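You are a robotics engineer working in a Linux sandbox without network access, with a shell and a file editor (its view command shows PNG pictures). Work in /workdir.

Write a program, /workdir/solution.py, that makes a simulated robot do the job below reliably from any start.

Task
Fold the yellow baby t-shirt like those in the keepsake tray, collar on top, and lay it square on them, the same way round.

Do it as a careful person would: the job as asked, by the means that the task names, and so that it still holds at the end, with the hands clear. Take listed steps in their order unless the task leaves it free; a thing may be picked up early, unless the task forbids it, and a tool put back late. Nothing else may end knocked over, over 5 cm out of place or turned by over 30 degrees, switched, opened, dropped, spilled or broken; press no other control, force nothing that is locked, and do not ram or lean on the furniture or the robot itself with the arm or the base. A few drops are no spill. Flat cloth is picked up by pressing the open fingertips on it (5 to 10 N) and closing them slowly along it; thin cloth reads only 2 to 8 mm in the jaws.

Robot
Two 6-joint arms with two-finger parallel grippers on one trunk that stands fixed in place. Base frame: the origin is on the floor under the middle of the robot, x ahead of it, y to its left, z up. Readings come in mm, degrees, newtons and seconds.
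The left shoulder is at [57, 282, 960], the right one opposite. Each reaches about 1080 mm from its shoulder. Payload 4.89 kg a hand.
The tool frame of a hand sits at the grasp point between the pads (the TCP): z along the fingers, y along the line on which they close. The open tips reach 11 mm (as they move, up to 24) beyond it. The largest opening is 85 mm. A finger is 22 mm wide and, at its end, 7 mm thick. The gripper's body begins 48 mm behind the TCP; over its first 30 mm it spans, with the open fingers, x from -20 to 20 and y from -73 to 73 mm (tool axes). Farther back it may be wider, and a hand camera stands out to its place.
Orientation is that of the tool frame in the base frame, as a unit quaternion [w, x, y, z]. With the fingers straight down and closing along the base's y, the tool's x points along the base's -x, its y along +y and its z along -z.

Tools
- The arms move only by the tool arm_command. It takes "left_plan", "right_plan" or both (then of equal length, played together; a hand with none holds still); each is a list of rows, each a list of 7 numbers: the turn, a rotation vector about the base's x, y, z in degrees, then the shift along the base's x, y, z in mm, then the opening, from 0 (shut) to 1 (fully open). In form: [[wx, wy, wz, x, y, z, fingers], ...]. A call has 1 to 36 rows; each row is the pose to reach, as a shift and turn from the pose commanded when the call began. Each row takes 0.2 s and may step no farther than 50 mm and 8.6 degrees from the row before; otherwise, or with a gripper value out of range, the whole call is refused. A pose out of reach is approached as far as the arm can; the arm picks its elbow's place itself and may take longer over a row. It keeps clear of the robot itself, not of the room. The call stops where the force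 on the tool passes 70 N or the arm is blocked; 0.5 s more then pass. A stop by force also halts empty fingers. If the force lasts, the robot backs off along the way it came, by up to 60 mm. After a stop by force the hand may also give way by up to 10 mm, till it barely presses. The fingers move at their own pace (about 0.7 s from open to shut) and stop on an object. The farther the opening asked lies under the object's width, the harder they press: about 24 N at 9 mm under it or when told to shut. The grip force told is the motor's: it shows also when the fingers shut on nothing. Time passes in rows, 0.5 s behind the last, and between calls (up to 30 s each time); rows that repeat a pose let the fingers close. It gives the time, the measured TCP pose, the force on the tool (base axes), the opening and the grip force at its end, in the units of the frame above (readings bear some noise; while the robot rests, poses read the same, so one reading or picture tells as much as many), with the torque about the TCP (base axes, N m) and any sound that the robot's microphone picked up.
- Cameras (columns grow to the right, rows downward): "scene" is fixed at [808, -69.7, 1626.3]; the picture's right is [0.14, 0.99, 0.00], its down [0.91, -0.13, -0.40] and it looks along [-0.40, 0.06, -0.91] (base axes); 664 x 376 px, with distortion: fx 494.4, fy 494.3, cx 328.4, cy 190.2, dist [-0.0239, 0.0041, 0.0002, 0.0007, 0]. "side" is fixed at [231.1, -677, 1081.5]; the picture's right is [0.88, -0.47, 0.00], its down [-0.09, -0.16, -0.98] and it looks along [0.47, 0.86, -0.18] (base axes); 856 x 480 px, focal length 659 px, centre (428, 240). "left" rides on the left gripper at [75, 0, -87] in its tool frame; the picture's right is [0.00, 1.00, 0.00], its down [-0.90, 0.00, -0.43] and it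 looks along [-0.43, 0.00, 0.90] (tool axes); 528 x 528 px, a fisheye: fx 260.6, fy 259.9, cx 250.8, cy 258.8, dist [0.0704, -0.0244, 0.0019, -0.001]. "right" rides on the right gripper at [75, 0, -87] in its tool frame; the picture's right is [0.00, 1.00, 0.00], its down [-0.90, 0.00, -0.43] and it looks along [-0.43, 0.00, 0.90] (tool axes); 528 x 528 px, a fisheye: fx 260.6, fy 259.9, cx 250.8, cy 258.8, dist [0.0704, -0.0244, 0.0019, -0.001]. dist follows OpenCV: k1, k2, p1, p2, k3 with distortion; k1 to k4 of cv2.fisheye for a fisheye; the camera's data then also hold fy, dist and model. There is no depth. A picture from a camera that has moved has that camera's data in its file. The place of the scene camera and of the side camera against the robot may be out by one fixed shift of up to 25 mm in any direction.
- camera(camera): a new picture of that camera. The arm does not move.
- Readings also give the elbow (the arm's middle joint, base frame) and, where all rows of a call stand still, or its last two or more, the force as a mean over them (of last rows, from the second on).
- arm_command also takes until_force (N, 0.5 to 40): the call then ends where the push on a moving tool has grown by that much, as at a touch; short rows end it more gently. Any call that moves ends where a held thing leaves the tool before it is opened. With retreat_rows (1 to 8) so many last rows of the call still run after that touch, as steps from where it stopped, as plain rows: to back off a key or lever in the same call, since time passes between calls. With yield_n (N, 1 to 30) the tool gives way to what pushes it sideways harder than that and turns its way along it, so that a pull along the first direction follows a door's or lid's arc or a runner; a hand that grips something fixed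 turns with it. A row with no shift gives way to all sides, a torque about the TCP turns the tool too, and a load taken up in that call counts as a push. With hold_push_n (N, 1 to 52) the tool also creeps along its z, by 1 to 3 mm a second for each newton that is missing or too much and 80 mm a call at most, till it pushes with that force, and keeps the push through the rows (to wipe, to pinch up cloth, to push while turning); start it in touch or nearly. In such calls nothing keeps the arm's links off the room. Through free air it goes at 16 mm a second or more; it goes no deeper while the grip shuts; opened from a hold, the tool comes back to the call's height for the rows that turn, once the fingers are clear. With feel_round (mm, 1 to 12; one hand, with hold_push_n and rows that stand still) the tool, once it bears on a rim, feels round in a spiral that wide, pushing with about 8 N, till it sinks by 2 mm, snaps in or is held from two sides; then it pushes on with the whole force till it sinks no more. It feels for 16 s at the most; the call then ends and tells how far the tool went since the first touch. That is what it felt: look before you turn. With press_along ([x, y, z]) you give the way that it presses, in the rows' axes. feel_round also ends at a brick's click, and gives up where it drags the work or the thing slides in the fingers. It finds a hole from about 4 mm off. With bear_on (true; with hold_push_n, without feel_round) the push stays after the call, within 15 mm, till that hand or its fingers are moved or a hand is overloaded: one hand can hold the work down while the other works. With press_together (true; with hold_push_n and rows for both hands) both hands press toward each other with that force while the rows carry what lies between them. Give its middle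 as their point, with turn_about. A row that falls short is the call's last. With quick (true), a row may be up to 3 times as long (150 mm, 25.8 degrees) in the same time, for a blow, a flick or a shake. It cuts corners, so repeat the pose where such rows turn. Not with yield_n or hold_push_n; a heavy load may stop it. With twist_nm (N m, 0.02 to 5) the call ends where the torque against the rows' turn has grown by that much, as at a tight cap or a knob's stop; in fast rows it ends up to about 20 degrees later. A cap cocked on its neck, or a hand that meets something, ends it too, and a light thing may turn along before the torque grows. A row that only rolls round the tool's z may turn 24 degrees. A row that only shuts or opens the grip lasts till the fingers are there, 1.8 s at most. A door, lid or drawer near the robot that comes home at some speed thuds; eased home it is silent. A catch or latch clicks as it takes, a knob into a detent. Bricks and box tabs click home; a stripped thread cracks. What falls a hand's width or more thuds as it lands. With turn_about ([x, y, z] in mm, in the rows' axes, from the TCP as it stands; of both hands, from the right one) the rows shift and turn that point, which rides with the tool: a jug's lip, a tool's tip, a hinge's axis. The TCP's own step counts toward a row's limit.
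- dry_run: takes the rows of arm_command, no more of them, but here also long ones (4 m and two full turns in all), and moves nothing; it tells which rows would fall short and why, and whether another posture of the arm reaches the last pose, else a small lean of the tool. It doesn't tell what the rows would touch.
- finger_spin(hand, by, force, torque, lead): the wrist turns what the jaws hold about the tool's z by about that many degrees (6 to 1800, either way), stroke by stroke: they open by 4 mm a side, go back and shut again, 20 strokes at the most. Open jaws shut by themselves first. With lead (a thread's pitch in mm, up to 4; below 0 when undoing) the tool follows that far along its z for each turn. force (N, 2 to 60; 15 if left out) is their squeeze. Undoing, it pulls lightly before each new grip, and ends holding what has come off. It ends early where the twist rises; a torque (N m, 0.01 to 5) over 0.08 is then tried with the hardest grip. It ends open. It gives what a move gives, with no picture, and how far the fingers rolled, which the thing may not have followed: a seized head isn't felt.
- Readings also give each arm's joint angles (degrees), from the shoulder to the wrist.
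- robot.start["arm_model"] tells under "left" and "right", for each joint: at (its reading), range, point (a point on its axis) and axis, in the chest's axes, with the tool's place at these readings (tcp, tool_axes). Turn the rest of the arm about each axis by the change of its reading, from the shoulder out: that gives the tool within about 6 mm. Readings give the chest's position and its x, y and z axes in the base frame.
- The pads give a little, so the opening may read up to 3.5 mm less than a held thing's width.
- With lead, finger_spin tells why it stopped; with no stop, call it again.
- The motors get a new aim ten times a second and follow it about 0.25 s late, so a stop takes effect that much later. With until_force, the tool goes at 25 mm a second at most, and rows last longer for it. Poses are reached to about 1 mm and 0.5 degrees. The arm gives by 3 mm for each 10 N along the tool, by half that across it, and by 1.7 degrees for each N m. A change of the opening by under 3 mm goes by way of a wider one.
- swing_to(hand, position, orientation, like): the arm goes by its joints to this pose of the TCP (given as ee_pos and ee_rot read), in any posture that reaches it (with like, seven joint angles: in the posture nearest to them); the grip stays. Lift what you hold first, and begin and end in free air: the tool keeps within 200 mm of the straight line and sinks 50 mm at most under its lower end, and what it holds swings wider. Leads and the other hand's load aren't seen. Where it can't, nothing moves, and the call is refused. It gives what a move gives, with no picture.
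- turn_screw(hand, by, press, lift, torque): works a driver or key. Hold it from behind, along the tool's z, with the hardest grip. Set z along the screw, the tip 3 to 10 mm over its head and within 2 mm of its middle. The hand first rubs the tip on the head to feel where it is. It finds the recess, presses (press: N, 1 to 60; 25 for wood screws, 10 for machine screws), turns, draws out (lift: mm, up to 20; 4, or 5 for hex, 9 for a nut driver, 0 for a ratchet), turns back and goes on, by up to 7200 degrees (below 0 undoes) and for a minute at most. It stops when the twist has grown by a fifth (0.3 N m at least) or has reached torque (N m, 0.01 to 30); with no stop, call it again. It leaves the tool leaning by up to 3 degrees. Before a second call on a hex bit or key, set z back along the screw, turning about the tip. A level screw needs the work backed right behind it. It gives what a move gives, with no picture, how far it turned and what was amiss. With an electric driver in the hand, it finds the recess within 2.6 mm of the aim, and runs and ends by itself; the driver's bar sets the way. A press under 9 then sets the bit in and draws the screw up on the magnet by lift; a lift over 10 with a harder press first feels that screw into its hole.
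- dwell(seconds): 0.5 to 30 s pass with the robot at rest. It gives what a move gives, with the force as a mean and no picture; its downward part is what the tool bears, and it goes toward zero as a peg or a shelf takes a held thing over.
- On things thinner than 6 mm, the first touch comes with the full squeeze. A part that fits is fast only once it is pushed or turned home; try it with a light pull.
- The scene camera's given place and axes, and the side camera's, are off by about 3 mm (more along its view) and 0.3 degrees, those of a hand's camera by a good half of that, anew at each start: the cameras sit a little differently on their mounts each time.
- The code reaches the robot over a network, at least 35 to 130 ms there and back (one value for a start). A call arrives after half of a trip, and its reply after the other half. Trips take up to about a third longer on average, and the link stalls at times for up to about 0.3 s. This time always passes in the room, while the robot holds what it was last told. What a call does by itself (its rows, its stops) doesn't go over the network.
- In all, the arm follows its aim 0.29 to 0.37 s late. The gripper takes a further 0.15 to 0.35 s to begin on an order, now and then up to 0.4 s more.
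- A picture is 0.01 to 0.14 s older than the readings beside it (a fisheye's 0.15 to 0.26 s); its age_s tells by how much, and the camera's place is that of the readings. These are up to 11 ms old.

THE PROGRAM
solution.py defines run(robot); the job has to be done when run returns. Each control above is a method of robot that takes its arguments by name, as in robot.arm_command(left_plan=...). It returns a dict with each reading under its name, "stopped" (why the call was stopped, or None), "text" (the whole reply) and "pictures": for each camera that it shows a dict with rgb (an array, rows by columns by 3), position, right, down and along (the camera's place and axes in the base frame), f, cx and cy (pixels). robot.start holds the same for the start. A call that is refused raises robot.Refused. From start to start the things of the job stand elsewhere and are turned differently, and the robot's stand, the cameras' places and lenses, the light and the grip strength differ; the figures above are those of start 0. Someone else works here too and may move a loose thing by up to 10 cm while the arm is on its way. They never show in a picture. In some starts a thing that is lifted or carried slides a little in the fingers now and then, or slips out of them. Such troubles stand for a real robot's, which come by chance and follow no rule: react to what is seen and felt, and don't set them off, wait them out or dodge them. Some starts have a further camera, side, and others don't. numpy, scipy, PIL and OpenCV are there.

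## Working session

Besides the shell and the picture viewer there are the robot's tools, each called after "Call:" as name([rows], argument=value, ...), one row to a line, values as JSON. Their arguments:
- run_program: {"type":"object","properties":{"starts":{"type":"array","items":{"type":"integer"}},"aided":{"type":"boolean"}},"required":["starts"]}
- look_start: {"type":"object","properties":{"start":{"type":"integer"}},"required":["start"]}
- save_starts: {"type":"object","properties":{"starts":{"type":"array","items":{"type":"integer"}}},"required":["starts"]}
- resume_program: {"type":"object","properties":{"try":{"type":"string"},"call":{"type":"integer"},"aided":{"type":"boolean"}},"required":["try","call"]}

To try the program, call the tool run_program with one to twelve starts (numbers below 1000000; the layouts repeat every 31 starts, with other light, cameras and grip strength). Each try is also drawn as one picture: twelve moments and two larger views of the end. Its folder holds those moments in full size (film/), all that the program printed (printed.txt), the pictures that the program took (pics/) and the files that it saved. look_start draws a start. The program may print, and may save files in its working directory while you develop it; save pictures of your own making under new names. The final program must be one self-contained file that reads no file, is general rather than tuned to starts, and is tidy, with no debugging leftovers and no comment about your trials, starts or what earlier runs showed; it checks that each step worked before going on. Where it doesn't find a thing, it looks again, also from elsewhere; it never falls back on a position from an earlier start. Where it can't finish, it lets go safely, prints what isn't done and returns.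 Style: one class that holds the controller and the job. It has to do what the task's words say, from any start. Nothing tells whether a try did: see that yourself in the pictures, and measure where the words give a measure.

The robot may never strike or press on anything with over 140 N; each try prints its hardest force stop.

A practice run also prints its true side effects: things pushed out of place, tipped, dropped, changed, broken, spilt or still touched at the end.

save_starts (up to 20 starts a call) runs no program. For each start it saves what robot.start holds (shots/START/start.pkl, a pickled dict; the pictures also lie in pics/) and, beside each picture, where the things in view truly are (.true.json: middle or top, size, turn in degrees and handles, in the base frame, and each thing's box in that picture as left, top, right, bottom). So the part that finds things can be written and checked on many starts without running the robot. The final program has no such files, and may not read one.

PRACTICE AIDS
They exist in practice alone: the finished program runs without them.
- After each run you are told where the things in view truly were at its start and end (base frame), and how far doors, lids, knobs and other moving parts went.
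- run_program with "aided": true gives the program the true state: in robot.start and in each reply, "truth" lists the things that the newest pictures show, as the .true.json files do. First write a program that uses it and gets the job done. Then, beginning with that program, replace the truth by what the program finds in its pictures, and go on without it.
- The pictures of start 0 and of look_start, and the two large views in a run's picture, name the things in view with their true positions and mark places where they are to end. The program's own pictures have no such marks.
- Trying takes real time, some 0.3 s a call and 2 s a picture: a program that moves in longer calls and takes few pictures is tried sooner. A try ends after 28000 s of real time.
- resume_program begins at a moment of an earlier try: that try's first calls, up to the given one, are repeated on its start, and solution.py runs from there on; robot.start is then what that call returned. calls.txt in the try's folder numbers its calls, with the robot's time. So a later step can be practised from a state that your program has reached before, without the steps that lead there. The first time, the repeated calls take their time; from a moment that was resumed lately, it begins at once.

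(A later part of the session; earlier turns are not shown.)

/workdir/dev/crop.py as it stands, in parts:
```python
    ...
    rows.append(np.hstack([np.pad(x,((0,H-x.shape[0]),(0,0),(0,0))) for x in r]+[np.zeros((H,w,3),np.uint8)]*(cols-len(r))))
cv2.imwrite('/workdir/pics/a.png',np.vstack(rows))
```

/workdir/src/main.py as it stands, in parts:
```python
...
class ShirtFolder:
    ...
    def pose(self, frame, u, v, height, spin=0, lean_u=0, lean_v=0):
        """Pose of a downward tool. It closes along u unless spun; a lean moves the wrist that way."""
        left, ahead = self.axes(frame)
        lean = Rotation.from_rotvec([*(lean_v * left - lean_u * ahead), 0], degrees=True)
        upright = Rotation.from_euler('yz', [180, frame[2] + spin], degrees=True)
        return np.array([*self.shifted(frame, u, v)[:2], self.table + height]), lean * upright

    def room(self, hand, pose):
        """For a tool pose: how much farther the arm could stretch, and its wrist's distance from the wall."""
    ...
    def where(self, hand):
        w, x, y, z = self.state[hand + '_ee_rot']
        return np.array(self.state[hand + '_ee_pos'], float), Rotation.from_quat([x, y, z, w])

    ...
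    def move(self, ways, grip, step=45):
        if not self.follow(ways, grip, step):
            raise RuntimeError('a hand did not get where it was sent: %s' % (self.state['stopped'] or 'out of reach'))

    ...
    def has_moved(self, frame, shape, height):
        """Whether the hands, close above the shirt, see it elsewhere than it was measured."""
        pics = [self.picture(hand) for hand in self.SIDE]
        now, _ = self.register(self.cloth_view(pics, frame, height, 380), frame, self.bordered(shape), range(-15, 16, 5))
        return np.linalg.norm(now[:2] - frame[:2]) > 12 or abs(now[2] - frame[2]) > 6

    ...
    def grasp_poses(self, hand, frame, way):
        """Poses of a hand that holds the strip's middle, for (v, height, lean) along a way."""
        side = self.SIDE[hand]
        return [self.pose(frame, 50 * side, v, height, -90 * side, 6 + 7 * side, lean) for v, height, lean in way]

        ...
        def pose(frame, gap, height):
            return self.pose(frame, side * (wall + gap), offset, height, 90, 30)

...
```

```bash
cd /workdir; cat > dev/tops.py <<'E'
import sys,glob,cv2,numpy as np
# tops.py run which(-1 = last) [cols] [w]
run=int(sys.argv[1]); which=[int(x) for x in sys.argv[2].split(',')]; cols=int(sys.argv[3]); w=int(sys.argv[4]); crop=int(sys.argv[5]) if len(sys.argv)>5 else 0
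ims=[]
for d in sorted(glob.glob(f'/workdir/runs/{run:03d}_*'),key=lambda d:int(d.split('start')[1].split('_')[0])):
    fs=sorted(glob.glob(d+'/top*.png'),key=lambda f:int(f.split('top')[-1][:-4]))
    for k in which:
        try: f=fs[k]
        except IndexError: ims.append(np.zeros((w,w,3),'u1')); continue
        im=cv2.imread(f); im=im[crop:len(im)-crop,crop:len(im)-crop]; im=cv2.resize(im,(w,w),interpolation=cv2.INTER_AREA if w<len(im) else cv2.INTER_CUBIC)
        cv2.putText(im,d.split('start')[1]+' '+f.split('/')[-1][:-4],(5,16),0,.5,(0,0,255),2); ims.append(im)
ims+=[np.zeros((w,w,3),'u1')]*(-len(ims)%cols)
cv2.imwrite('/workdir/pics/a.png',np.vstack([np.hstack(ims[i:i+cols]) for i in range(0,len(ims),cols)]))
E
python3 dev/tops.py 15 -1 4 400 85; cut -c1-230 runs/015_start101/log.txt
```

```text
[   1]   = stereo_height [[650.0, 0.0, 0.0], 'arr', 720, 10] -> [np.int64(740), 0.92] table 0.0
[   3] #1 look<find_shirt t=3  l:[510, -332, 1027] F[-0.6, 0.5, -0.1] o85.1 g0.1 r:[520, -730, 1028] F[-0.1, 0.4, 0.8] o85.2 g0.0
[   4] #2 pic 1 left look<find_shirt<job
[   5] #3 pic 2 right look<find_shirt<job
[   6]   = stereo_height [[540.0, -350.0, 0.0], 'arr', 320, 4] -> [np.int64(6), 0.95] table 737.0
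[   6]   = fit_shirt [[540.0, -350.0, 0.0], 'arr', '.'] -> [[524.0, -352.0, 0.0], 0.92] table 740.0
[   7] #4 look<find_tray t=4  l:[494, -336, 1030] F[0.0, -0.1, 0.5] o85.1 g0.0 r:[504, -732, 1029] F[1.3, -0.8, 0.4] o85.2 g0.0
[   9] #5 pic 3 left look<find_tray<job
[  10] #6 pic 4 right look<find_tray<job
[  10]   = fit_tray [[524.0, -732.0, 0.0], 200] -> [[420.6, -716.0, 3.0], 0.67] table 740.0
[  10]   = fit_shirt [[524.0, -352.0, 0.0], 'arr'] -> [[522.0, -350.0, 0.0], 0.91] table 740.0
[  10]   = fit_wall [[522.0, -350.0, 0.0]] -> [[730.0, -298.0, 0.0], 0.96] table 740.0
[  10]   = working_place [[420.6, -716.0, 3.0]] -> [420.6, -476.0, 3.0] table 740.0
[  14] #7 fold_side t=9  l:[651, -286, 815] F[0.3, -0.5, -0.8] o29.2 g0.0 r:[375, -267, 816] F[-0.3, 0.1, 0.4] o29.6 g0.0
[  16] #8 pic 5 left has_moved<fold_side
[  17] #9 pic 6 right has_moved<fold_side
[  17]   = has_moved [[522.0, -350.0, 0.0], 'arr', 5] -> False table 740.0
[  20] #10 fold_side t=10  l:[652, -287, 776] F[0.1, -1.6, 0.8] o29.2 g0.1 r:[378, -266, 775] F[-0.1, 0.0, 0.6] o29.6 g0.2
[  31] #11 fingers<touch<fold_side t=12  l:[657, -288, 768] F[-1.4, -0.9, 6.0] o29.6 g0.7 r:[378, -266, 766] F[0.3, -0.1, 3.3] o29.6 g0.3
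[  61] #12 fingers<touch<fold_side t=14  l:[657, -288, 768] F[-2.2, -0.1, 7.8] o29.6 g0.4 r:[378, -266, 766] F[0.5, -0.4, 4.0] o29.6 g0.3
[ 222] #13 fingers<pinch<fold_side t=22  l:[657, -288, 768] F[-1.7, -0.8, 7.9] o3.3 g17.7 r:[378, -266, 766] F[1.6, -1.6, 7.5] o3.3 g44.7
[ 317] #14 fold_side t=27  l:[652, -137, 771] F[-1.0, 0.4, 1.7] o3.3 g17.2 r:[376, -118, 769] F[-0.5, -0.8, 0.4] o2.8 g44.7
[ 342] #15 fingers<fold_side<job t=29  l:[652, -137, 770] F[0.0, -0.3, 1.4] o21.2 g0.0 r:[376, -118, 769] F[0.2, -0.2, 0.2] o20.9 g0.0
[ 356] #16 fold_side t=31  l:[652, -124, 908] F[0.7, -0.1, -0.4] o21.2 g0.1 r:[377, -103, 909] F[-0.3, -0.5, 0.8] o21.0 g0.0
[ 356]   = fold_side [[522.0, -350.0, 0.0], 'arr', 1, 154.02] -> True table 739.6
[ 359] #17 look<find_tray t=34  l:[502, -196, 1030] F[0.0, 0.7, 0.8] o85.3 g0.1 r:[400, -717, 1031] F[0.3, -0.4, 0.2] o85.1 g0.1
[ 361] #18 pic 7 left look<find_tray<job
[ 363] #19 pic 8 right look<find_tray<job
[ 363]   = fit_tray [[420.6, -716.0, 3.0], 200] -> [[418.6, -716.1, 3.0], 0.67] table 739.6
[ 363]   = fit_shirt [[522.0, -196.0, 0.0], 'arr', '.'] -> [[526.0, -195.8, 3.0], 0.9] table 739.6
[ 367] #20 fold_side t=38  l:[659, -253, 815] F[0.2, -0.1, 0.5] o30.1 g0.1 r:[385, -286, 815] F[0.5, 0.1, 0.0] o29.7 g0.0
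[ 369] #21 pic 9 left has_moved<fold_side
[ 370] #22 pic 10 right has_moved<fold_side
[ 370]   = has_moved [[526.0, -195.8, 3.0], 'arr', 5] -> False table 739.6
[ 374] #23 fold_side t=39  l:[658, -251, 776] F[0.2, -0.1, -0.7] o30.1 g0.0 r:[386, -286, 775] F[0.9, -0.1, 0.4] o29.7 g0.1
[ 393] #24 fingers<touch<fold_side t=41  l:[660, -251, 767] F[-0.8, -0.5, 5.9] o30.7 g0.2 r:[386, -287, 766] F[-0.1, 0.3, 4.1] o29.7 g0.1
[ 471] #25 fingers<pinch<fold_side t=45  l:[661, -252, 768] F[0.3, -1.4, 5.8] o2.8 g34.7 r:[387, -286, 766] F[-1.5, 0.5, 18.7] o3.1 g45.0
[ 567] #26 fold_side t=50  l:[658, -246, 772] F[-0.6, -0.2, 1.6] o2.8 g34.9 r:[384, -282, 769] F[0.2, 0.2, 1.0] o3.1 g44.3
[ 601] #27 fingers<fold_side<job t=51  l:[658, -246, 772] F[0.2, -0.3, 0.4] o20.7 g0.1 r:[384, -281, 770] F[-0.4, 0.3, 1.1] o20.7 g0.2
[ 616] #28 fold_side t=53  l:[661, -262, 908] F[0.8, -0.5, 0.0] o20.7 g0.1 r:[387, -297, 910] F[-0.1, 0.1, 0.4] o21.1 g0.0
[ 616]   = fold_side [[526.0, -195.8, 3.0], 'arr', -1, 0] -> True table 739.7
[ 619] #29 look<find_tray t=56  l:[506, -198, 1029] F[-1.1, 0.6, -0.4] o85.1 g0.0 r:[398, -717, 1030] F[0.3, -0.3, -0.6] o85.3 g0.2
[ 622] #30 pic 11 left look<find_tray<job
[ 623] #31 pic 12 right look<find_tray<job
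[ 623]   = fit_tray [[418.6, -716.1, 3.0], 200] -> [[418.6, -716.1, 3.0], 0.72] table 739.7
[ 623]   = fit_box [[526.0, -195.8, 3.0], 12] -> [[520.0, -196.3, 1.6], 168.0, 342.0] table 739.7
[ 623]     rel [-0.1, -6.0] -1.43 edges 130:65/-63 72:67/-67 16:71/-71 -42:73/-75 -100:77/-79 -158:85/-81
[ 623]   = working_place [[418.6, -716.1, 3.0]] -> [418.6, -476.1, 3.0] table 739.7
[ 627] #32 push_tray t=60  l:[398, -7, 1030] F[-0.4, -0.3, 0.5] o85.1 g0.1 r:[424, -810, 929] F[1.0, -0.4, 0.1] o85.3 g0.2
[ 630] #33 push_tray t=61  r:[426, -850, 814] F[-0.1, 0.5, 0.0] o85.3 g0.1
[ 631] #34 pic 13 right push_tray<job
[ 631]   = fit_tray [[418.6, -716.1, 3.0], 110] -> [[418.0, -738.1, -5.5], 0.12] table 739.7
[ 634] #35 push_tray<job t=64  r:[425, -851, 762] F[0.5, -0.2, 0.6] o85.3 g0.1
[ 658] #36 push_tray<job t=75  r:[425, -591, 762] F[-0.5, -2.0, 3.3] o85.3 g0.2
[ 661] #37 push_tray t=77  r:[423, -568, 929] F[-0.3, 0.7, -0.4] o85.3 g0.0
[ 661]   = push_tray [[418.6, -716.1, 3.0], [418.6, -476.1, 3.0]] -> None table 739.7
[ 665] #38 look<find_tray t=80  l:[500, -197, 1030] F[0.5, 0.4, 0.0] o85.1 g0.1 r:[398, -477, 1030] F[-0.6, 0.5, 1.0] o85.3 g0.0
[ 668] #39 pic 14 left look<find_tray<job
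[ 670] #40 pic 15 right look<find_tray<job
[ 670]   = fit_tray [[418.6, -476.1, 3.0], 200] -> [[418.7, -478.1, 3.0], 0.69] table 739.7
[ 670]   = fit_box [[520.0, -196.3, 1.6], 12] -> [[520.0, -197.4, 1.4], 168.0, 342.0] table 739.7
[ 670]     rel [-1.1, -0.0] -0.14 edges 130:65/-63 72:67/-67 16:71/-71 -42:73/-75 -100:79/-79 -158:83/-83
[ 674] #41 fold_onto_stack<job t=85  l:[519, -148, 829] F[-0.1, -0.7, 0.1] o55.2 g0.0 r:[522, -248, 830] F[-0.1, -0.1, 0.7] o55.3 g0.0
[ 676] #42 pic 16 left has_moved<fold_onto_stack<job
[ 678] #43 pic 17 right has_moved<fold_onto_stack<job
[ 678]   = has_moved [[520.0, -197.4, 1.4], 'arr', 12] -> False table 739.7
[ 686] #44 fold_onto_stack<job t=86  l:[519, -148, 782] F[0.6, 0.1, 0.6] o55.2 g0.2 r:[521, -247, 782] F[-0.3, 0.5, 0.1] o55.3 g0.0
[ 718] #45 fingers<touch<fold_onto_stack<job t=88  l:[520, -151, 766] F[0.0, 0.6, 4.3] o55.2 g0.6 r:[521, -247, 767] F[0.3, -0.1, 1.2] o55.3 g0.0
[ 757] #46 fingers<touch<fold_onto_stack<job t=90  l:[520, -152, 765] F[-0.9, 1.3, 8.5] o55.3 g1.9 r:[522, -247, 764] F[-0.7, 0.5, 8.5] o55.7 g1.4
[ 865] #47 fingers<pinch<fold_onto_stack<job t=93  l:[520, -152, 769] F[0.7, -1.5, 9.6] o7.7 g35.8 r:[522, -247, 769] F[1.7, 0.6, 9.2] o6.4 g32.1
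[ 931] #48 fold_onto_stack<job t=96  l:[518, -146, 995] F[-0.7, -1.0, -0.8] o7.4 g33.5 r:[519, -247, 996] F[0.6, -0.2, -0.1] o6.4 g32.4
[ 995] #49 fold_onto_stack<job t=99  l:[501, -424, 999] F[-0.2, -0.6, -0.4] o7.4 g33.6 r:[507, -524, 998] F[-0.3, 1.0, 0.0] o6.4 g31.8
[1000] #50 pic 18 left over_tray<fold_onto_stack<job
[1004] #51 pic 19 right over_tray<fold_onto_stack<job
[1004]   = fit_tray [[418.7, -478.1, 3.0], 110] -> [[416.7, -476.7, 4.0], 0.44] table 739.7
[1051] #52 fold_onto_stack<job t=101  l:[440, -428, 907] F[0.0, 0.2, -0.3] o7.4 g33.8 r:[444, -527, 904] F[-0.9, 0.8, -0.5] o6.4 g32.1
```

View /workdir/pics/a.png

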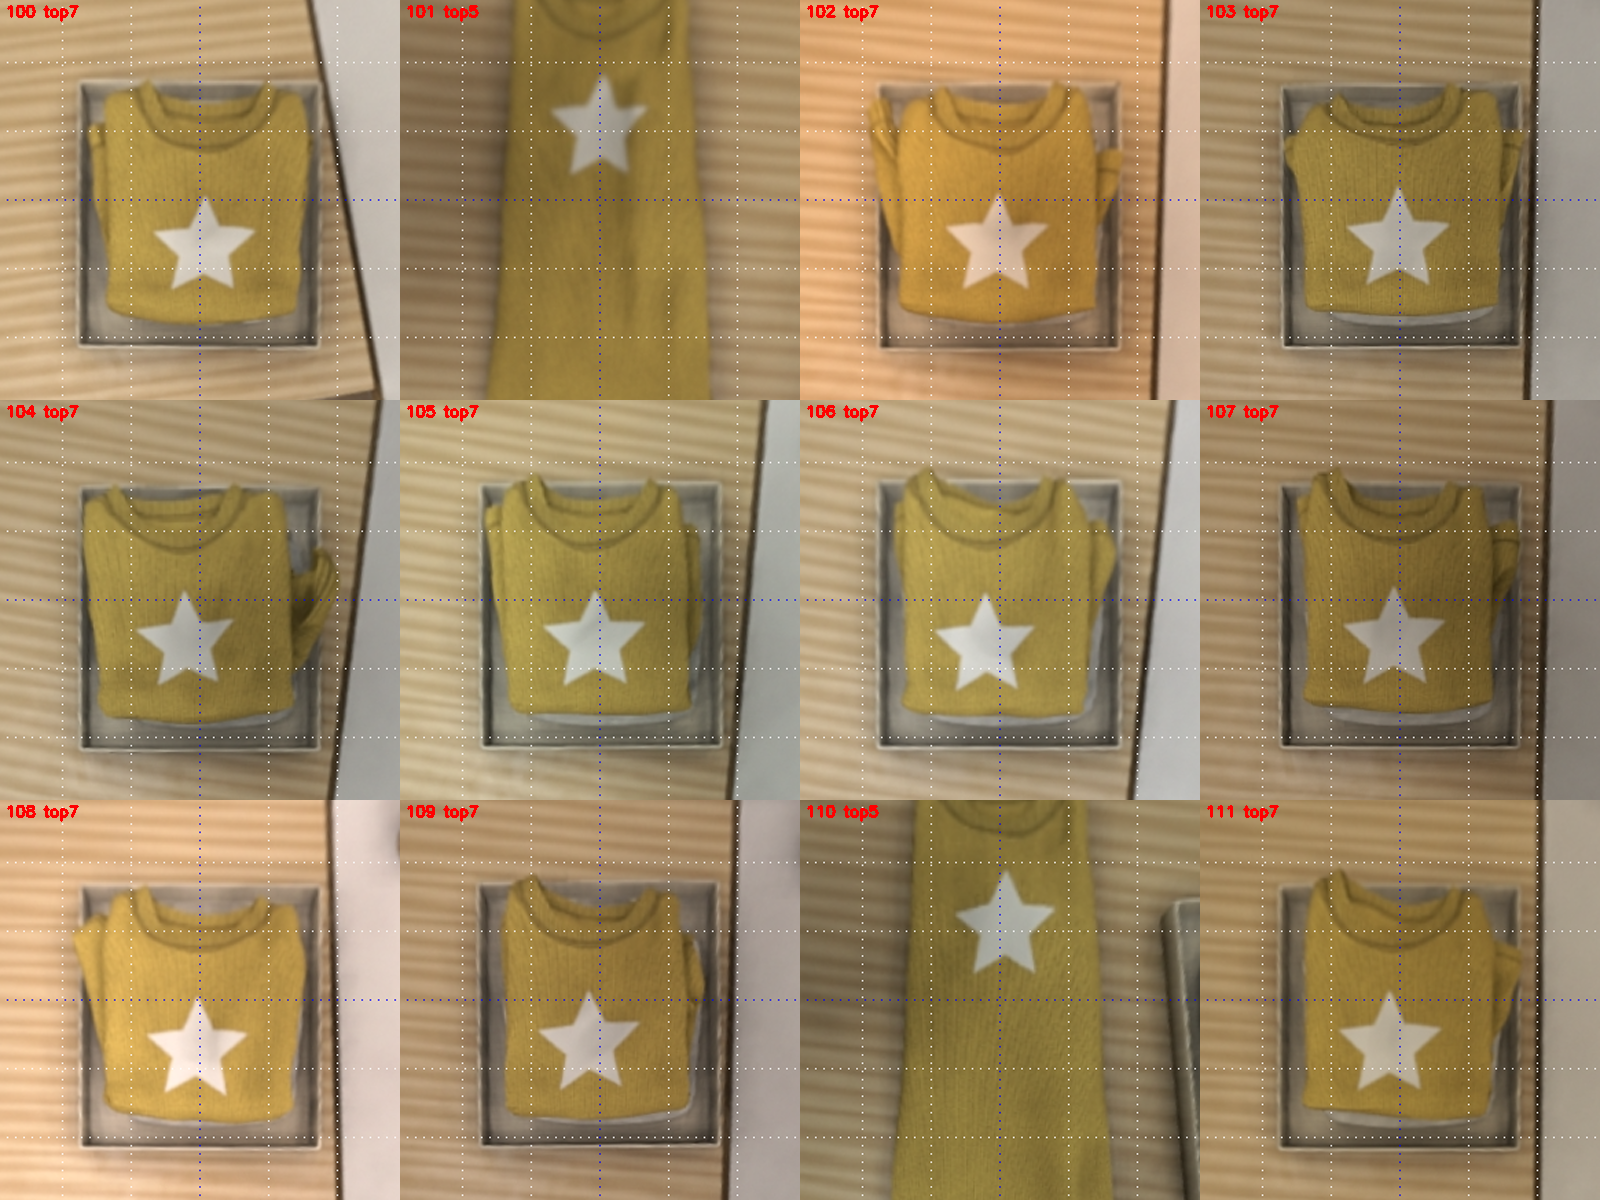

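```bash
cd /workdir; grep -h -E "STOP|TEXT|REFUSED" runs/015_*/log.txt | cut -c1-200 | head; for d in runs/015_*; do echo $d $(grep -E "fit_tray.*110\]" $d/log.txt | python3 -c "
import sys,re,numpy as np
for l in sys.stdin:
    n=list(map(float,re.findall(r'-?\d+\.?\d*',l.split('fit_tray')[1]))); print('d%.0f/%.1f q%.2f'%(np.hypot(n[4]-n[0],n[5]-n[1]),n[6]-n[2],n[7]),end=' | ')") $(grep -c "has_moved.*True" $d/log.txt) $(grep -E "<pinch" $d/log.txt | grep -o " o[0-9.]* g[0-9]*" | tr -d '\n'); grep -m1 "edges" $d/log.txt | cut -c8-; done; tail -n 3 runs/015_start110/log.txt | cut -c1-200
```

```text
runs/015_start100 d28/12.0 q0.17 | d5/0.0 q0.45 | d16/0.0 q0.19 | 0 o3.7 g10 o3.4 g22 o3.2 g18 o3.4 g19 o7.2 g21 o7.0 g18
    rel [-5.7, -6.0] -0.41 edges 128:59/-61 72:61/-61 14:65/-65 -42:67/-65 -98:67/-67 -156:67/-67
runs/015_start101 d22/-8.5 q0.12 | d2/1.0 q0.44 | 0 o3.3 g17 o3.3 g44 o2.8 g34 o3.1 g45 o7.7 g35 o6.4 g32
    rel [-0.1, -6.0] -1.43 edges 130:65/-63 72:67/-67 16:71/-71 -42:73/-75 -100:77/-79 -158:85/-81
runs/015_start102 d44/-4.0 q0.19 | d9/-10.0 q0.12 | d12/0.0 q0.19 | 0 o3.4 g23 o3.8 g29 o3.2 g28 o3.1 g12 o7.1 g22 o6.8 g18
    rel [-2.2, -6.0] -1.88 edges 130:61/-61 72:63/-65 16:67/-67 -42:71/-71 -100:75/-75 -158:83/-79
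runs/015_start103 d16/0.0 q0.15 | d4/0.5 q0.38 | d4/0.0 q0.18 | 0 o3.3 g22 o5.0 g4 o3.1 g30 o3.5 g30 o7.3 g23 o6.7 g25
    rel [-6.3, -6.0] 0.89 edges 132:65/-63 74:67/-67 16:69/-67 -42:69/-69 -102:69/-71 -160:71/-71
runs/015_start104 d18/-2.0 q0.13 | d3/0.5 q0.35 | d11/0.0 q0.22 | 0 o3.0 g28 o3.1 g35 o3.2 g26 o3.8 g14 o6.9 g30 o8.4 g4
    rel [-5.0, -7.0] -1.3 edges 132:65/-61 74:67/-67 16:69/-69 -42:73/-73 -102:77/-77 -160:81/-79
runs/015_start105 d32/-7.5 q0.12 | d4/-0.5 q0.42 | d3/0.0 q0.18 | 0 o3.0 g26 o3.4 g18 o3.1 g26 o3.5 g27 o7.0 g25 o7.1 g22
    rel [-7.2, -8.0] -1.16 edges 128:59/-55 72:61/-61 14:65/-65 -42:67/-65 -98:69/-69 -156:73/-71
runs/015_start106 d20/-6.5 q0.18 | d4/0.0 q0.44 | d3/0.0 q0.17 | 0 o3.9 g10 o3.9 g9 o3.8 g8 o3.7 g25 o7.8 g17 o8.3 g17
    rel [-8.0, -6.0] -0.64 edges 128:55/-55 72:59/-61 14:63/-63 -44:65/-65 -100:65/-67 -158:67/-65
runs/015_start107 d16/-4.5 q0.14 | d0/0.0 q0.44 | d12/0.0 q0.16 | 0 o3.4 g26 o3.7 g18 o3.7 g17 o3.7 g26 o7.3 g15 o7.4 g15
    rel [-7.2, -10.0] -1.42 edges 128:59/-59 72:61/-63 14:65/-65 -42:67/-67 -98:69/-71 -156:71/-71
runs/015_start108 d20/0.5 q0.18 | d4/-0.5 q0.42 | d4/0.0 q0.23 | 0 o4.0 g8 o3.3 g22 o3.1 g19 o3.2 g22 o7.7 g13 o7.6 g14
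    rel [-7.6, -8.0] -0.12 edges 132:63/-59 74:67/-67 16:69/-69 -42:71/-73 -100:75/-75 -158:79/-79
runs/015_start109 d16/0.0 q0.18 | d3/0.5 q0.45 | d4/0.0 q0.22 | 0 o3.2 g26 o4.9 g8 o3.7 g27 o2.7 g27 o7.0 g20 o8.2 g21
    rel [-9.9, -7.0] 0.3 edges 130:55/-59 72:59/-61 16:63/-61 -42:67/-65 -100:69/-71 -158:71/-71
runs/015_start110 d20/-2.5 q0.13 | d4/0.0 q0.43 | 0 o3.2 g32 o3.6 g31 o3.6 g31 o4.0 g10 o7.2 g16 o7.2 g22
    rel [-0.1, -5.0] -1.53 edges 132:65/-61 74:67/-67 16:69/-71 -42:73/-73 -100:77/-77 -158:81/-83
runs/015_start111 d16/-2.5 q0.15 | d2/0.0 q0.50 | d12/0.0 q0.18 | 0 o3.3 g25 o3.1 g33 o3.1 g22 o3.6 g25 o6.9 g21 o7.0 g26
    rel [-6.1, -6.0] -0.82 edges 132:59/-59 74:63/-63 16:65/-65 -42:69/-69 -102:69/-71 -160:75/-71
[1270] #53 pic 19 right over_tray<fold_onto_stack<job
[1270]   = fit_tray [[451.8, -455.6, 9.5], 110] -> [[454.4, -459.2, 9.5], 0.43] table 739.2
[1300] #54 fold_onto_stack<job t=118  l:[448, -405, 883] F[-0.1, -0.9, -0.7] o6.9 g16.0 r:[458, -506, 878] F[0.6, 1.1, -0.2] o6.8 g20.6
```

```bash
cd /workdir; python3 dev/tops.py 15 2,3 8 240 20
```

```text
(no output)
```

View /workdir/pics/a.png

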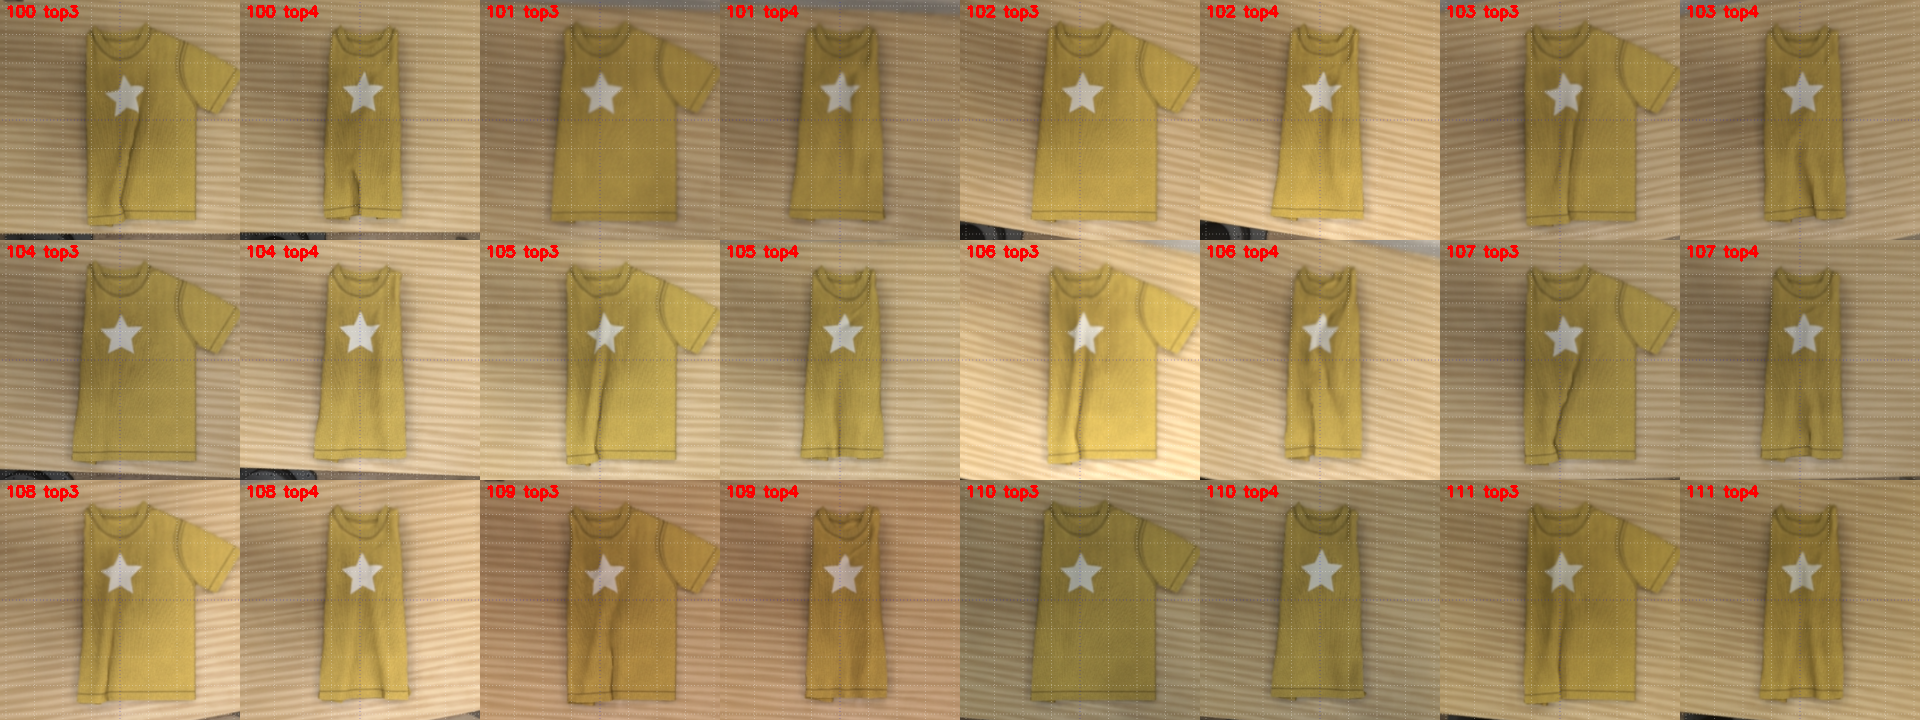

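```bash
cd /workdir; cat src/main.py > solution.py; cat >> solution.py <<'E'

def run(robot):
    S=ShirtFolder(robot); S.table=740; F=np.array([0.,0,0]); seen=set()
    S.move({'right':[S.pose(F,-520,500,260,45,0,0),S.pose(F,-520,500,260,90,0,0)],'left':[S.pose(F,0,500,260,-45,0,0),S.pose(F,0,500,260,-90,0,0)]},1.0)
    o,f=S.where('right')
    def planar(p):
        return 817-S.room('right',p)[0]
    for y in(-440,-520):
      for h in(78,160):
        for lean in(-35,-20,-10,0,10):
            way=[S.pose(F,y,x,h,90,-1,lean) for x in range(520,250,-15)]
            rows=[[*(r*f.inv()).as_rotvec(degrees=True).tolist(),*(p-o).tolist(),1.0] for p,r in way]
            R=robot.dry_run(right_plan=rows)
            import re
            t=R['text']; m=re.search(r'rows? (\d+)',t)
            k=int(m.group(1))-1 if m else len(way)-1
            key=re.sub(r'[-\d.]+','',t)[:90]
            if key not in seen and len(seen)<3: seen.add(key); print(t[:330])
            print(y,h,lean,'x',520-15*k,'planar %.0f'%planar(way[k]),'' if m else 'all')
E
```

```text
(no output)
```

Call:
run_program(starts=[8], aided=true)

```text
start 8: the program ran to its end; ended at 5 s after 21 calls; force stops 0; side effects: none; picture: runs/016_start8/film.png
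truly, at the start (base frame, mm): yellow baby t-shirt middle [531.0, -350.0, 742.0], its own corners (two of the hem, then the upper outer ends) [[348.0, -216.0, 742.0], [350.0, -486.0, 744.0], [620.0, -558.0, 743.0], [617.0, -140.0, 743.0]], the middle of its top edge [692.0, -349.0, 742.0], 100% lying open; folded cream baby top middle [416.0, -719.0, 774.0], turned -86.0 degrees; folded blue baby top middle [423.0, -716.0, 754.0], turned -88.0 degrees; cream keepsake tray middle [419.0, -716.0, 752.0], turned -87.0 degrees
truly, at the end (base frame, mm): yellow baby t-shirt middle [531.0, -350.0, 742.0], its own corners (two of the hem, then the upper outer ends) [[348.0, -216.0, 742.0], [350.0, -486.0, 744.0], [620.0, -558.0, 743.0], [617.0, -140.0, 743.0]], the middle of its top edge [692.0, -349.0, 742.0], 100% lying open; folded cream baby top middle [416.0, -719.0, 774.0], turned -86.0 degrees; folded blue baby top middle [423.0, -716.0, 754.0], turned -88.0 degrees; cream keepsake tray middle [419.0, -716.0, 752.0], turned -87.0 degrees
right hand would fall short: row 5, 6, 7, 8, 9, 10, 11, 12, 13, 14, 15, 16, 17, 18 (row 5: the arm would meet the robot's body; short by 10.0 mm and 0.0 degrees; no clear posture reaches the last pose from here; it does with the tool turned by [0.0, 30.0, 1.0] degrees about the base axes)
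-440 78 -35 x 460 planar 138 
right hand would fall short: row 9, 10, 11, 12, 13, 14, 15, 16, 17, 18 (row 9: the arm would meet the robot's body; short by 10.0 mm and 0.0 degrees; no clear posture reaches the last pose from here; it does with the tool turned by [0.0, 15.0, 0.0] degrees about the base axes)
-440 78 -20 x 400 planar 138 
right hand would fall short: row 12, 13, 14, 15, 16, 17, 18 (row 12: the arm would meet the robot's body; short by 6.0 mm and 0.0 degrees; no clear posture reaches the last pose from here; it does with the tool turned by [-10.0, 11.0, -2.0] degrees about the base axes)
-440 78 -10 x 355 planar 144 
-440 78 0 x 295 planar 139 
-440 78 10 x 265 planar 157 all
-440 160 -35 x 430 planar 137 
-440 160 -20 x 340 planar 154 
-440 160 -10 x 265 planar 172 
-440 160 0 x 265 planar 192 all
-440 160 10 x 265 planar 222 all
-520 78 -35 x 445 planar 140 
-520 78 -20 x 370 planar 131 
-520 78 -10 x 325 planar 139 
-520 78 0 x 280 planar 145 
-520 78 10 x 265 planar 172 all
-520 160 -35 x 400 planar 140 
-520 160 -20 x 280 planar 168 
-520 160 -10 x 265 planar 180 all
-520 160 0 x 265 planar 203 all
-520 160 10 x 265 planar 232 all
```

```bash
cd /workdir; cat src/main.py > solution.py; cat >> solution.py <<'E'

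def run(robot):
    import re
    S=ShirtFolder(robot); S.table=740; F=np.array([0.,0,0]); seen=set()
    S.move({'right':[S.pose(F,-520,500,260,45,0,0),S.pose(F,-520,500,260,90,0,0)],'left':[S.pose(F,-200,500,260,-45,0,0),S.pose(F,-300,500,260,-90,13,0)]},1.0)
    path=[(85,259),(85,235),(60,207),(35,178),(10,150),(-20,122),(-50,95),(-75,78),(-115,135)]
    for T in ([418,-478,3],[418,-440,3],[418,-400,3],[470,-478,3],[470,-440,3],[520,-440,3]):
      T=np.array(T,float); out=[]
      for ll,lr in((-32,-32),(-32,-15),(-32,0),(-20,-10),(-20,0),(-10,0),(0,0)):
        plans={}
        for h,ln in(('left',ll),('right',lr)):
            o,f=S.where(h); way=S.grasp_poses(h,T,[(v,z,ln) for v,z in path])
            plans[h+'_plan']=[[*(r*f.inv()).as_rotvec(degrees=True).tolist(),*(p-o).tolist(),0.0] for p,r in way]
        t=robot.dry_run(**plans)['text']
        m=re.findall(r'(left|right) hand would fall short: row (\d+)[^:]*: ([^;]*);',t)
        for x in m:
            if x[2] not in seen: seen.add(x[2]); print(x[2])
        out.append(f'{ll}/{lr}:'+(''.join(x[0][0]+x[1]+'('+x[2].split()[-1]+')' for x in m) or 'ok'))
      print(T,*out)
E
```

```text
(no output)
```

Call:
run_program(starts=[8], aided=true)

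```text
start 8: the program ran to its end; ended at 7 s after 43 calls; force stops 0; side effects: none; picture: runs/017_start8/film.png
truly, at the start (base frame, mm): yellow baby t-shirt middle [531.0, -350.0, 742.0], its own corners (two of the hem, then the upper outer ends) [[348.0, -216.0, 742.0], [350.0, -486.0, 744.0], [620.0, -558.0, 743.0], [617.0, -140.0, 743.0]], the middle of its top edge [692.0, -349.0, 742.0], 100% lying open; folded cream baby top middle [416.0, -719.0, 774.0], turned -86.0 degrees; folded blue baby top middle [423.0, -716.0, 754.0], turned -88.0 degrees; cream keepsake tray middle [419.0, -716.0, 752.0], turned -87.0 degrees
truly, at the end (base frame, mm): yellow baby t-shirt middle [531.0, -350.0, 742.0], its own corners (two of the hem, then the upper outer ends) [[348.0, -216.0, 742.0], [350.0, -486.0, 744.0], [620.0, -558.0, 743.0], [617.0, -140.0, 743.0]], the middle of its top edge [692.0, -349.0, 742.0], 100% lying open; folded cream baby top middle [416.0, -719.0, 774.0], turned -86.0 degrees; folded blue baby top middle [423.0, -716.0, 754.0], turned -88.0 degrees; cream keepsake tray middle [419.0, -716.0, 752.0], turned -87.0 degrees
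the arm would meet the other arm
joint 3 at its end (1 is at the shoulder)
[ 418. -478.    3.] -32/-32:l5(arm)r5(arm) -32/-15:l3(arm)r6(arm) -32/0:ok -20/-10:l6(arm)r7(arm) -20/0:l7(arm)r6(arm) -10/0:l8(arm)r8(arm) 0/0:l1(shoulder))
the arm would meet the robot's body
[ 418. -440.    3.] -32/-32:l5(arm)r6(body) -32/-15:l5(arm)r7(arm) -32/0:l6(arm)r6(arm) -20/-10:l7(arm)r7(arm) -20/0:l7(arm)r7(arm) -10/0:l8(arm)r9(arm) 0/0:l9(arm)r9(arm)
[ 418. -400.    3.] -32/-32:l6(arm)r6(body) -32/-15:l7(arm)r7(arm) -32/0:l7(arm)r7(arm) -20/-10:l8(arm)r8(body) -20/0:l8(arm)r8(arm) -10/0:l9(arm)r9(arm) 0/0:ok
[ 470. -478.    3.] -32/-32:l6(arm)r6(arm) -32/-15:l6(arm)r7(arm) -32/0:l7(arm)r7(arm) -20/-10:l8(arm)r8(arm) -20/0:l8(arm)r7(arm) -10/0:l1(shoulder)) 0/0:l1(shoulder))
[ 470. -440.    3.] -32/-32:l7(arm)r7(body) -32/-15:l7(arm)r8(arm) -32/0:l7(arm)r8(arm) -20/-10:l9(arm)r9(arm) -20/0:l9(arm) -10/0:ok 0/0:l1(shoulder))
[ 520. -440.    3.] -32/-32:l9(arm)r8(body) -32/-15:l9(arm)r9(arm) -32/0:l9(arm)r9(arm) -20/-10:ok -20/0:ok -10/0:l1(shoulder)) 0/0:l1(shoulder))
```

```bash
cd /workdir; ls runs/015_start101 runs/015_start101/film; tail -n 3 runs/015_start101/calls.txt | cut -c1-400
```

```text
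runs/015_start101:
calls.txt
film
film.png
log.txt
pics
printed.txt
solution.py
top1.png
top2.png
top3.png
top4.png
top5.png

runs/015_start101/film:
00_0s.png
01_9s.png
02_27s.png
03_34s.png
04_39s.png
05_45s.png
06_60s.png
07_75s.png
08_81s.png
09_86s.png
10_99s.png
11_101s.png
50 98.9 s camera
51 99.0 s camera
52 101.2 s arm_command
```

View /workdir/runs/015_start105/film.png

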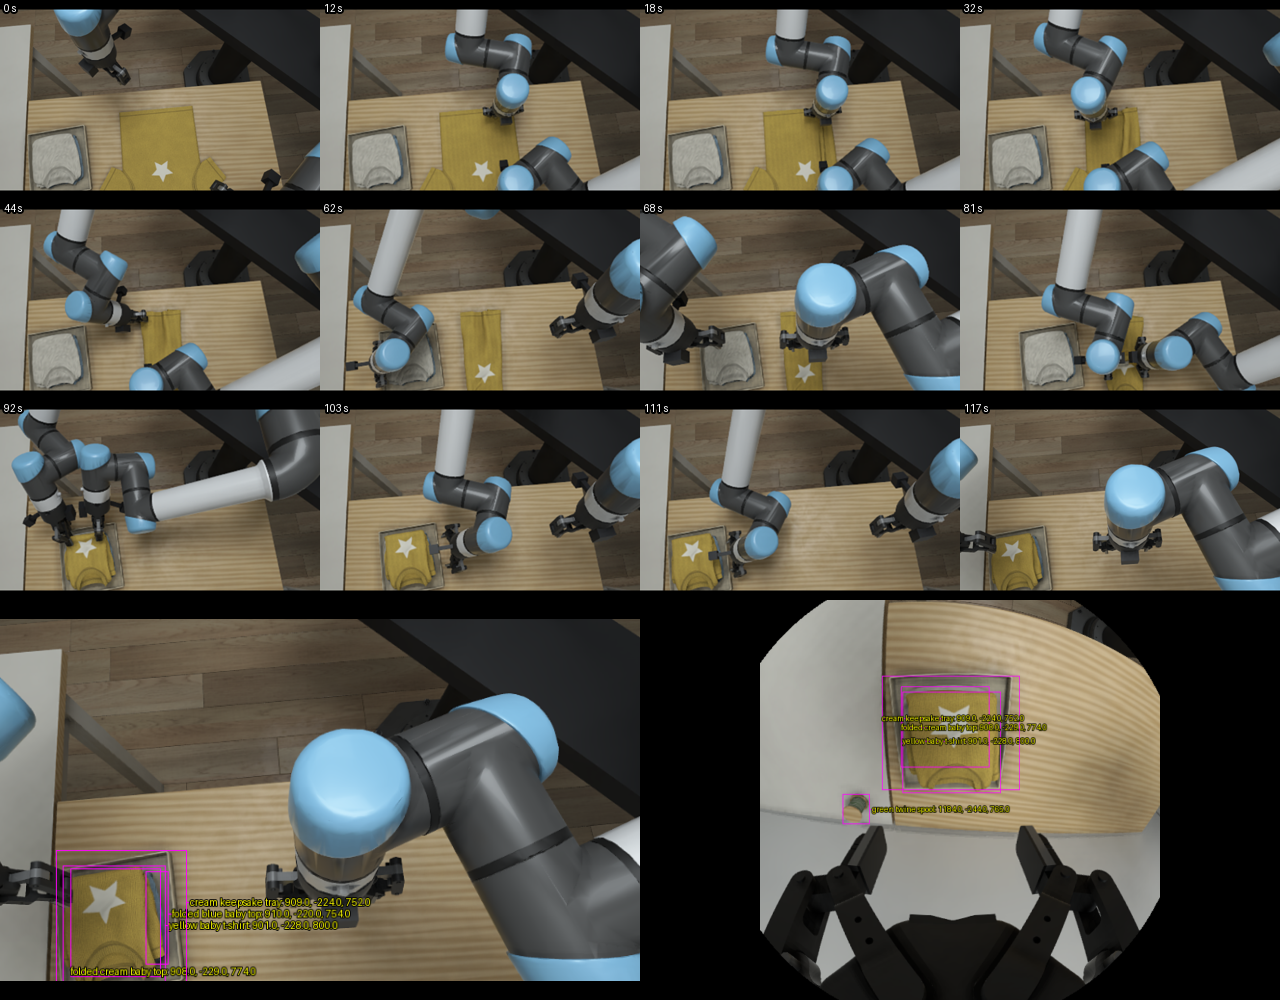

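```bash
cd /workdir; grep -E "fold_side t" runs/015_start110/log.txt | cut -c1-150; ls runs/015_start105/pics | grep png | tr '\n' ' '
```

```text
[  16] #7 fold_side t=11  l:[602, -276, 815] F[0.1, -0.4, -0.8] o30.0 g0.1 r:[326, -267, 816] F[-0.9, -0.2, -0.5] o30.4 g0.1
[  22] #10 fold_side t=12  l:[600, -275, 776] F[0.5, -0.8, -0.2] o30.0 g0.0 r:[326, -268, 776] F[0.0, -0.3, 0.6] o30.4 g0.0
[  42] #11 fingers<touch<fold_side t=14  l:[604, -276, 767] F[-2.9, 0.8, 9.0] o30.5 g0.5 r:[325, -268, 766] F[0.2, 0.2, 2.3] o30.4 g0.2
[  69] #12 fingers<touch<fold_side t=16  l:[604, -276, 767] F[-0.5, -1.7, 6.6] o30.5 g0.7 r:[325, -268, 765] F[-2.0, -1.6, 11.7] o30.4 g0.5
[ 161] #13 fingers<pinch<fold_side t=19  l:[604, -275, 768] F[-1.0, -0.5, 7.8] o3.2 g32.2 r:[325, -267, 766] F[1.8, -0.9, 5.2] o3.6 g31.6
[ 362] #14 fold_side t=24  l:[602, -159, 770] F[0.2, -1.2, 1.8] o3.2 g31.7 r:[326, -152, 769] F[-0.2, -0.6, 1.0] o3.3 g31.6
[ 408] #16 fold_side t=28  l:[601, -146, 908] F[0.8, -0.1, -0.8] o21.2 g0.1 r:[327, -137, 909] F[1.0, 1.0, 0.3] o21.2 g0.0
[ 419] #20 fold_side t=36  l:[613, -274, 814] F[0.3, 0.5, 0.3] o29.6 g0.1 r:[341, -319, 814] F[0.4, -0.8, -0.4] o29.8 g0.0
[ 424] #23 fold_side t=37  l:[613, -274, 776] F[-0.3, -0.2, -2.0] o29.6 g0.1 r:[341, -320, 776] F[1.1, 0.4, -0.8] o29.8 g0.1
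[ 442] #24 fingers<touch<fold_side t=38  l:[614, -274, 766] F[-2.3, -0.1, 8.9] o29.6 g0.7 r:[341, -320, 766] F[-0.6, 0.0, 0.9] o29.8 g0.1
[ 470] #25 fingers<touch<fold_side t=40  l:[614, -275, 766] F[-2.5, 1.5, 9.5] o29.8 g0.5 r:[341, -320, 766] F[-0.2, -0.2, 2.8] o29.8 g0.1
[ 499] #26 fingers<touch<fold_side t=42  l:[614, -274, 766] F[-2.0, 0.6, 6.0] o29.6 g0.7 r:[341, -320, 766] F[-1.1, 0.4, 6.6] o29.8 g0.0
[ 753] #27 fingers<pinch<fold_side t=54  l:[614, -275, 767] F[-1.0, -0.3, 8.2] o3.6 g31.5 r:[342, -320, 766] F[1.6, 0.3, 7.2] o4.0 g10.8
[ 959] #28 fold_side t=59  l:[612, -267, 771] F[-0.3, 0.6, 2.5] o3.6 g32.0 r:[340, -315, 768] F[-0.1, 0.4, 0.6] o3.6 g9.6
[1002] #30 fold_side t=63  l:[614, -284, 909] F[-0.4, 0.3, 0.1] o21.5 g0.0 r:[342, -331, 909] F[-0.4, -0.1, 0.4] o21.7 g0.1
000_left.png 000_right.png 000_scene.png 000_side.png 002_left.png 003_right.png 006_left.png 007_right.png 009_left.png 010_right.png 022_left.png 023_right.png 026_left.png 027_right.png 037_left.png 038_right.png 042_right.png 049_left.png 050_right.png 052_left.png 053_right.png 063_left.png 064_right.png 071_left.png 072_right.png 076_right.png 083_left.png 084_right.png 
```

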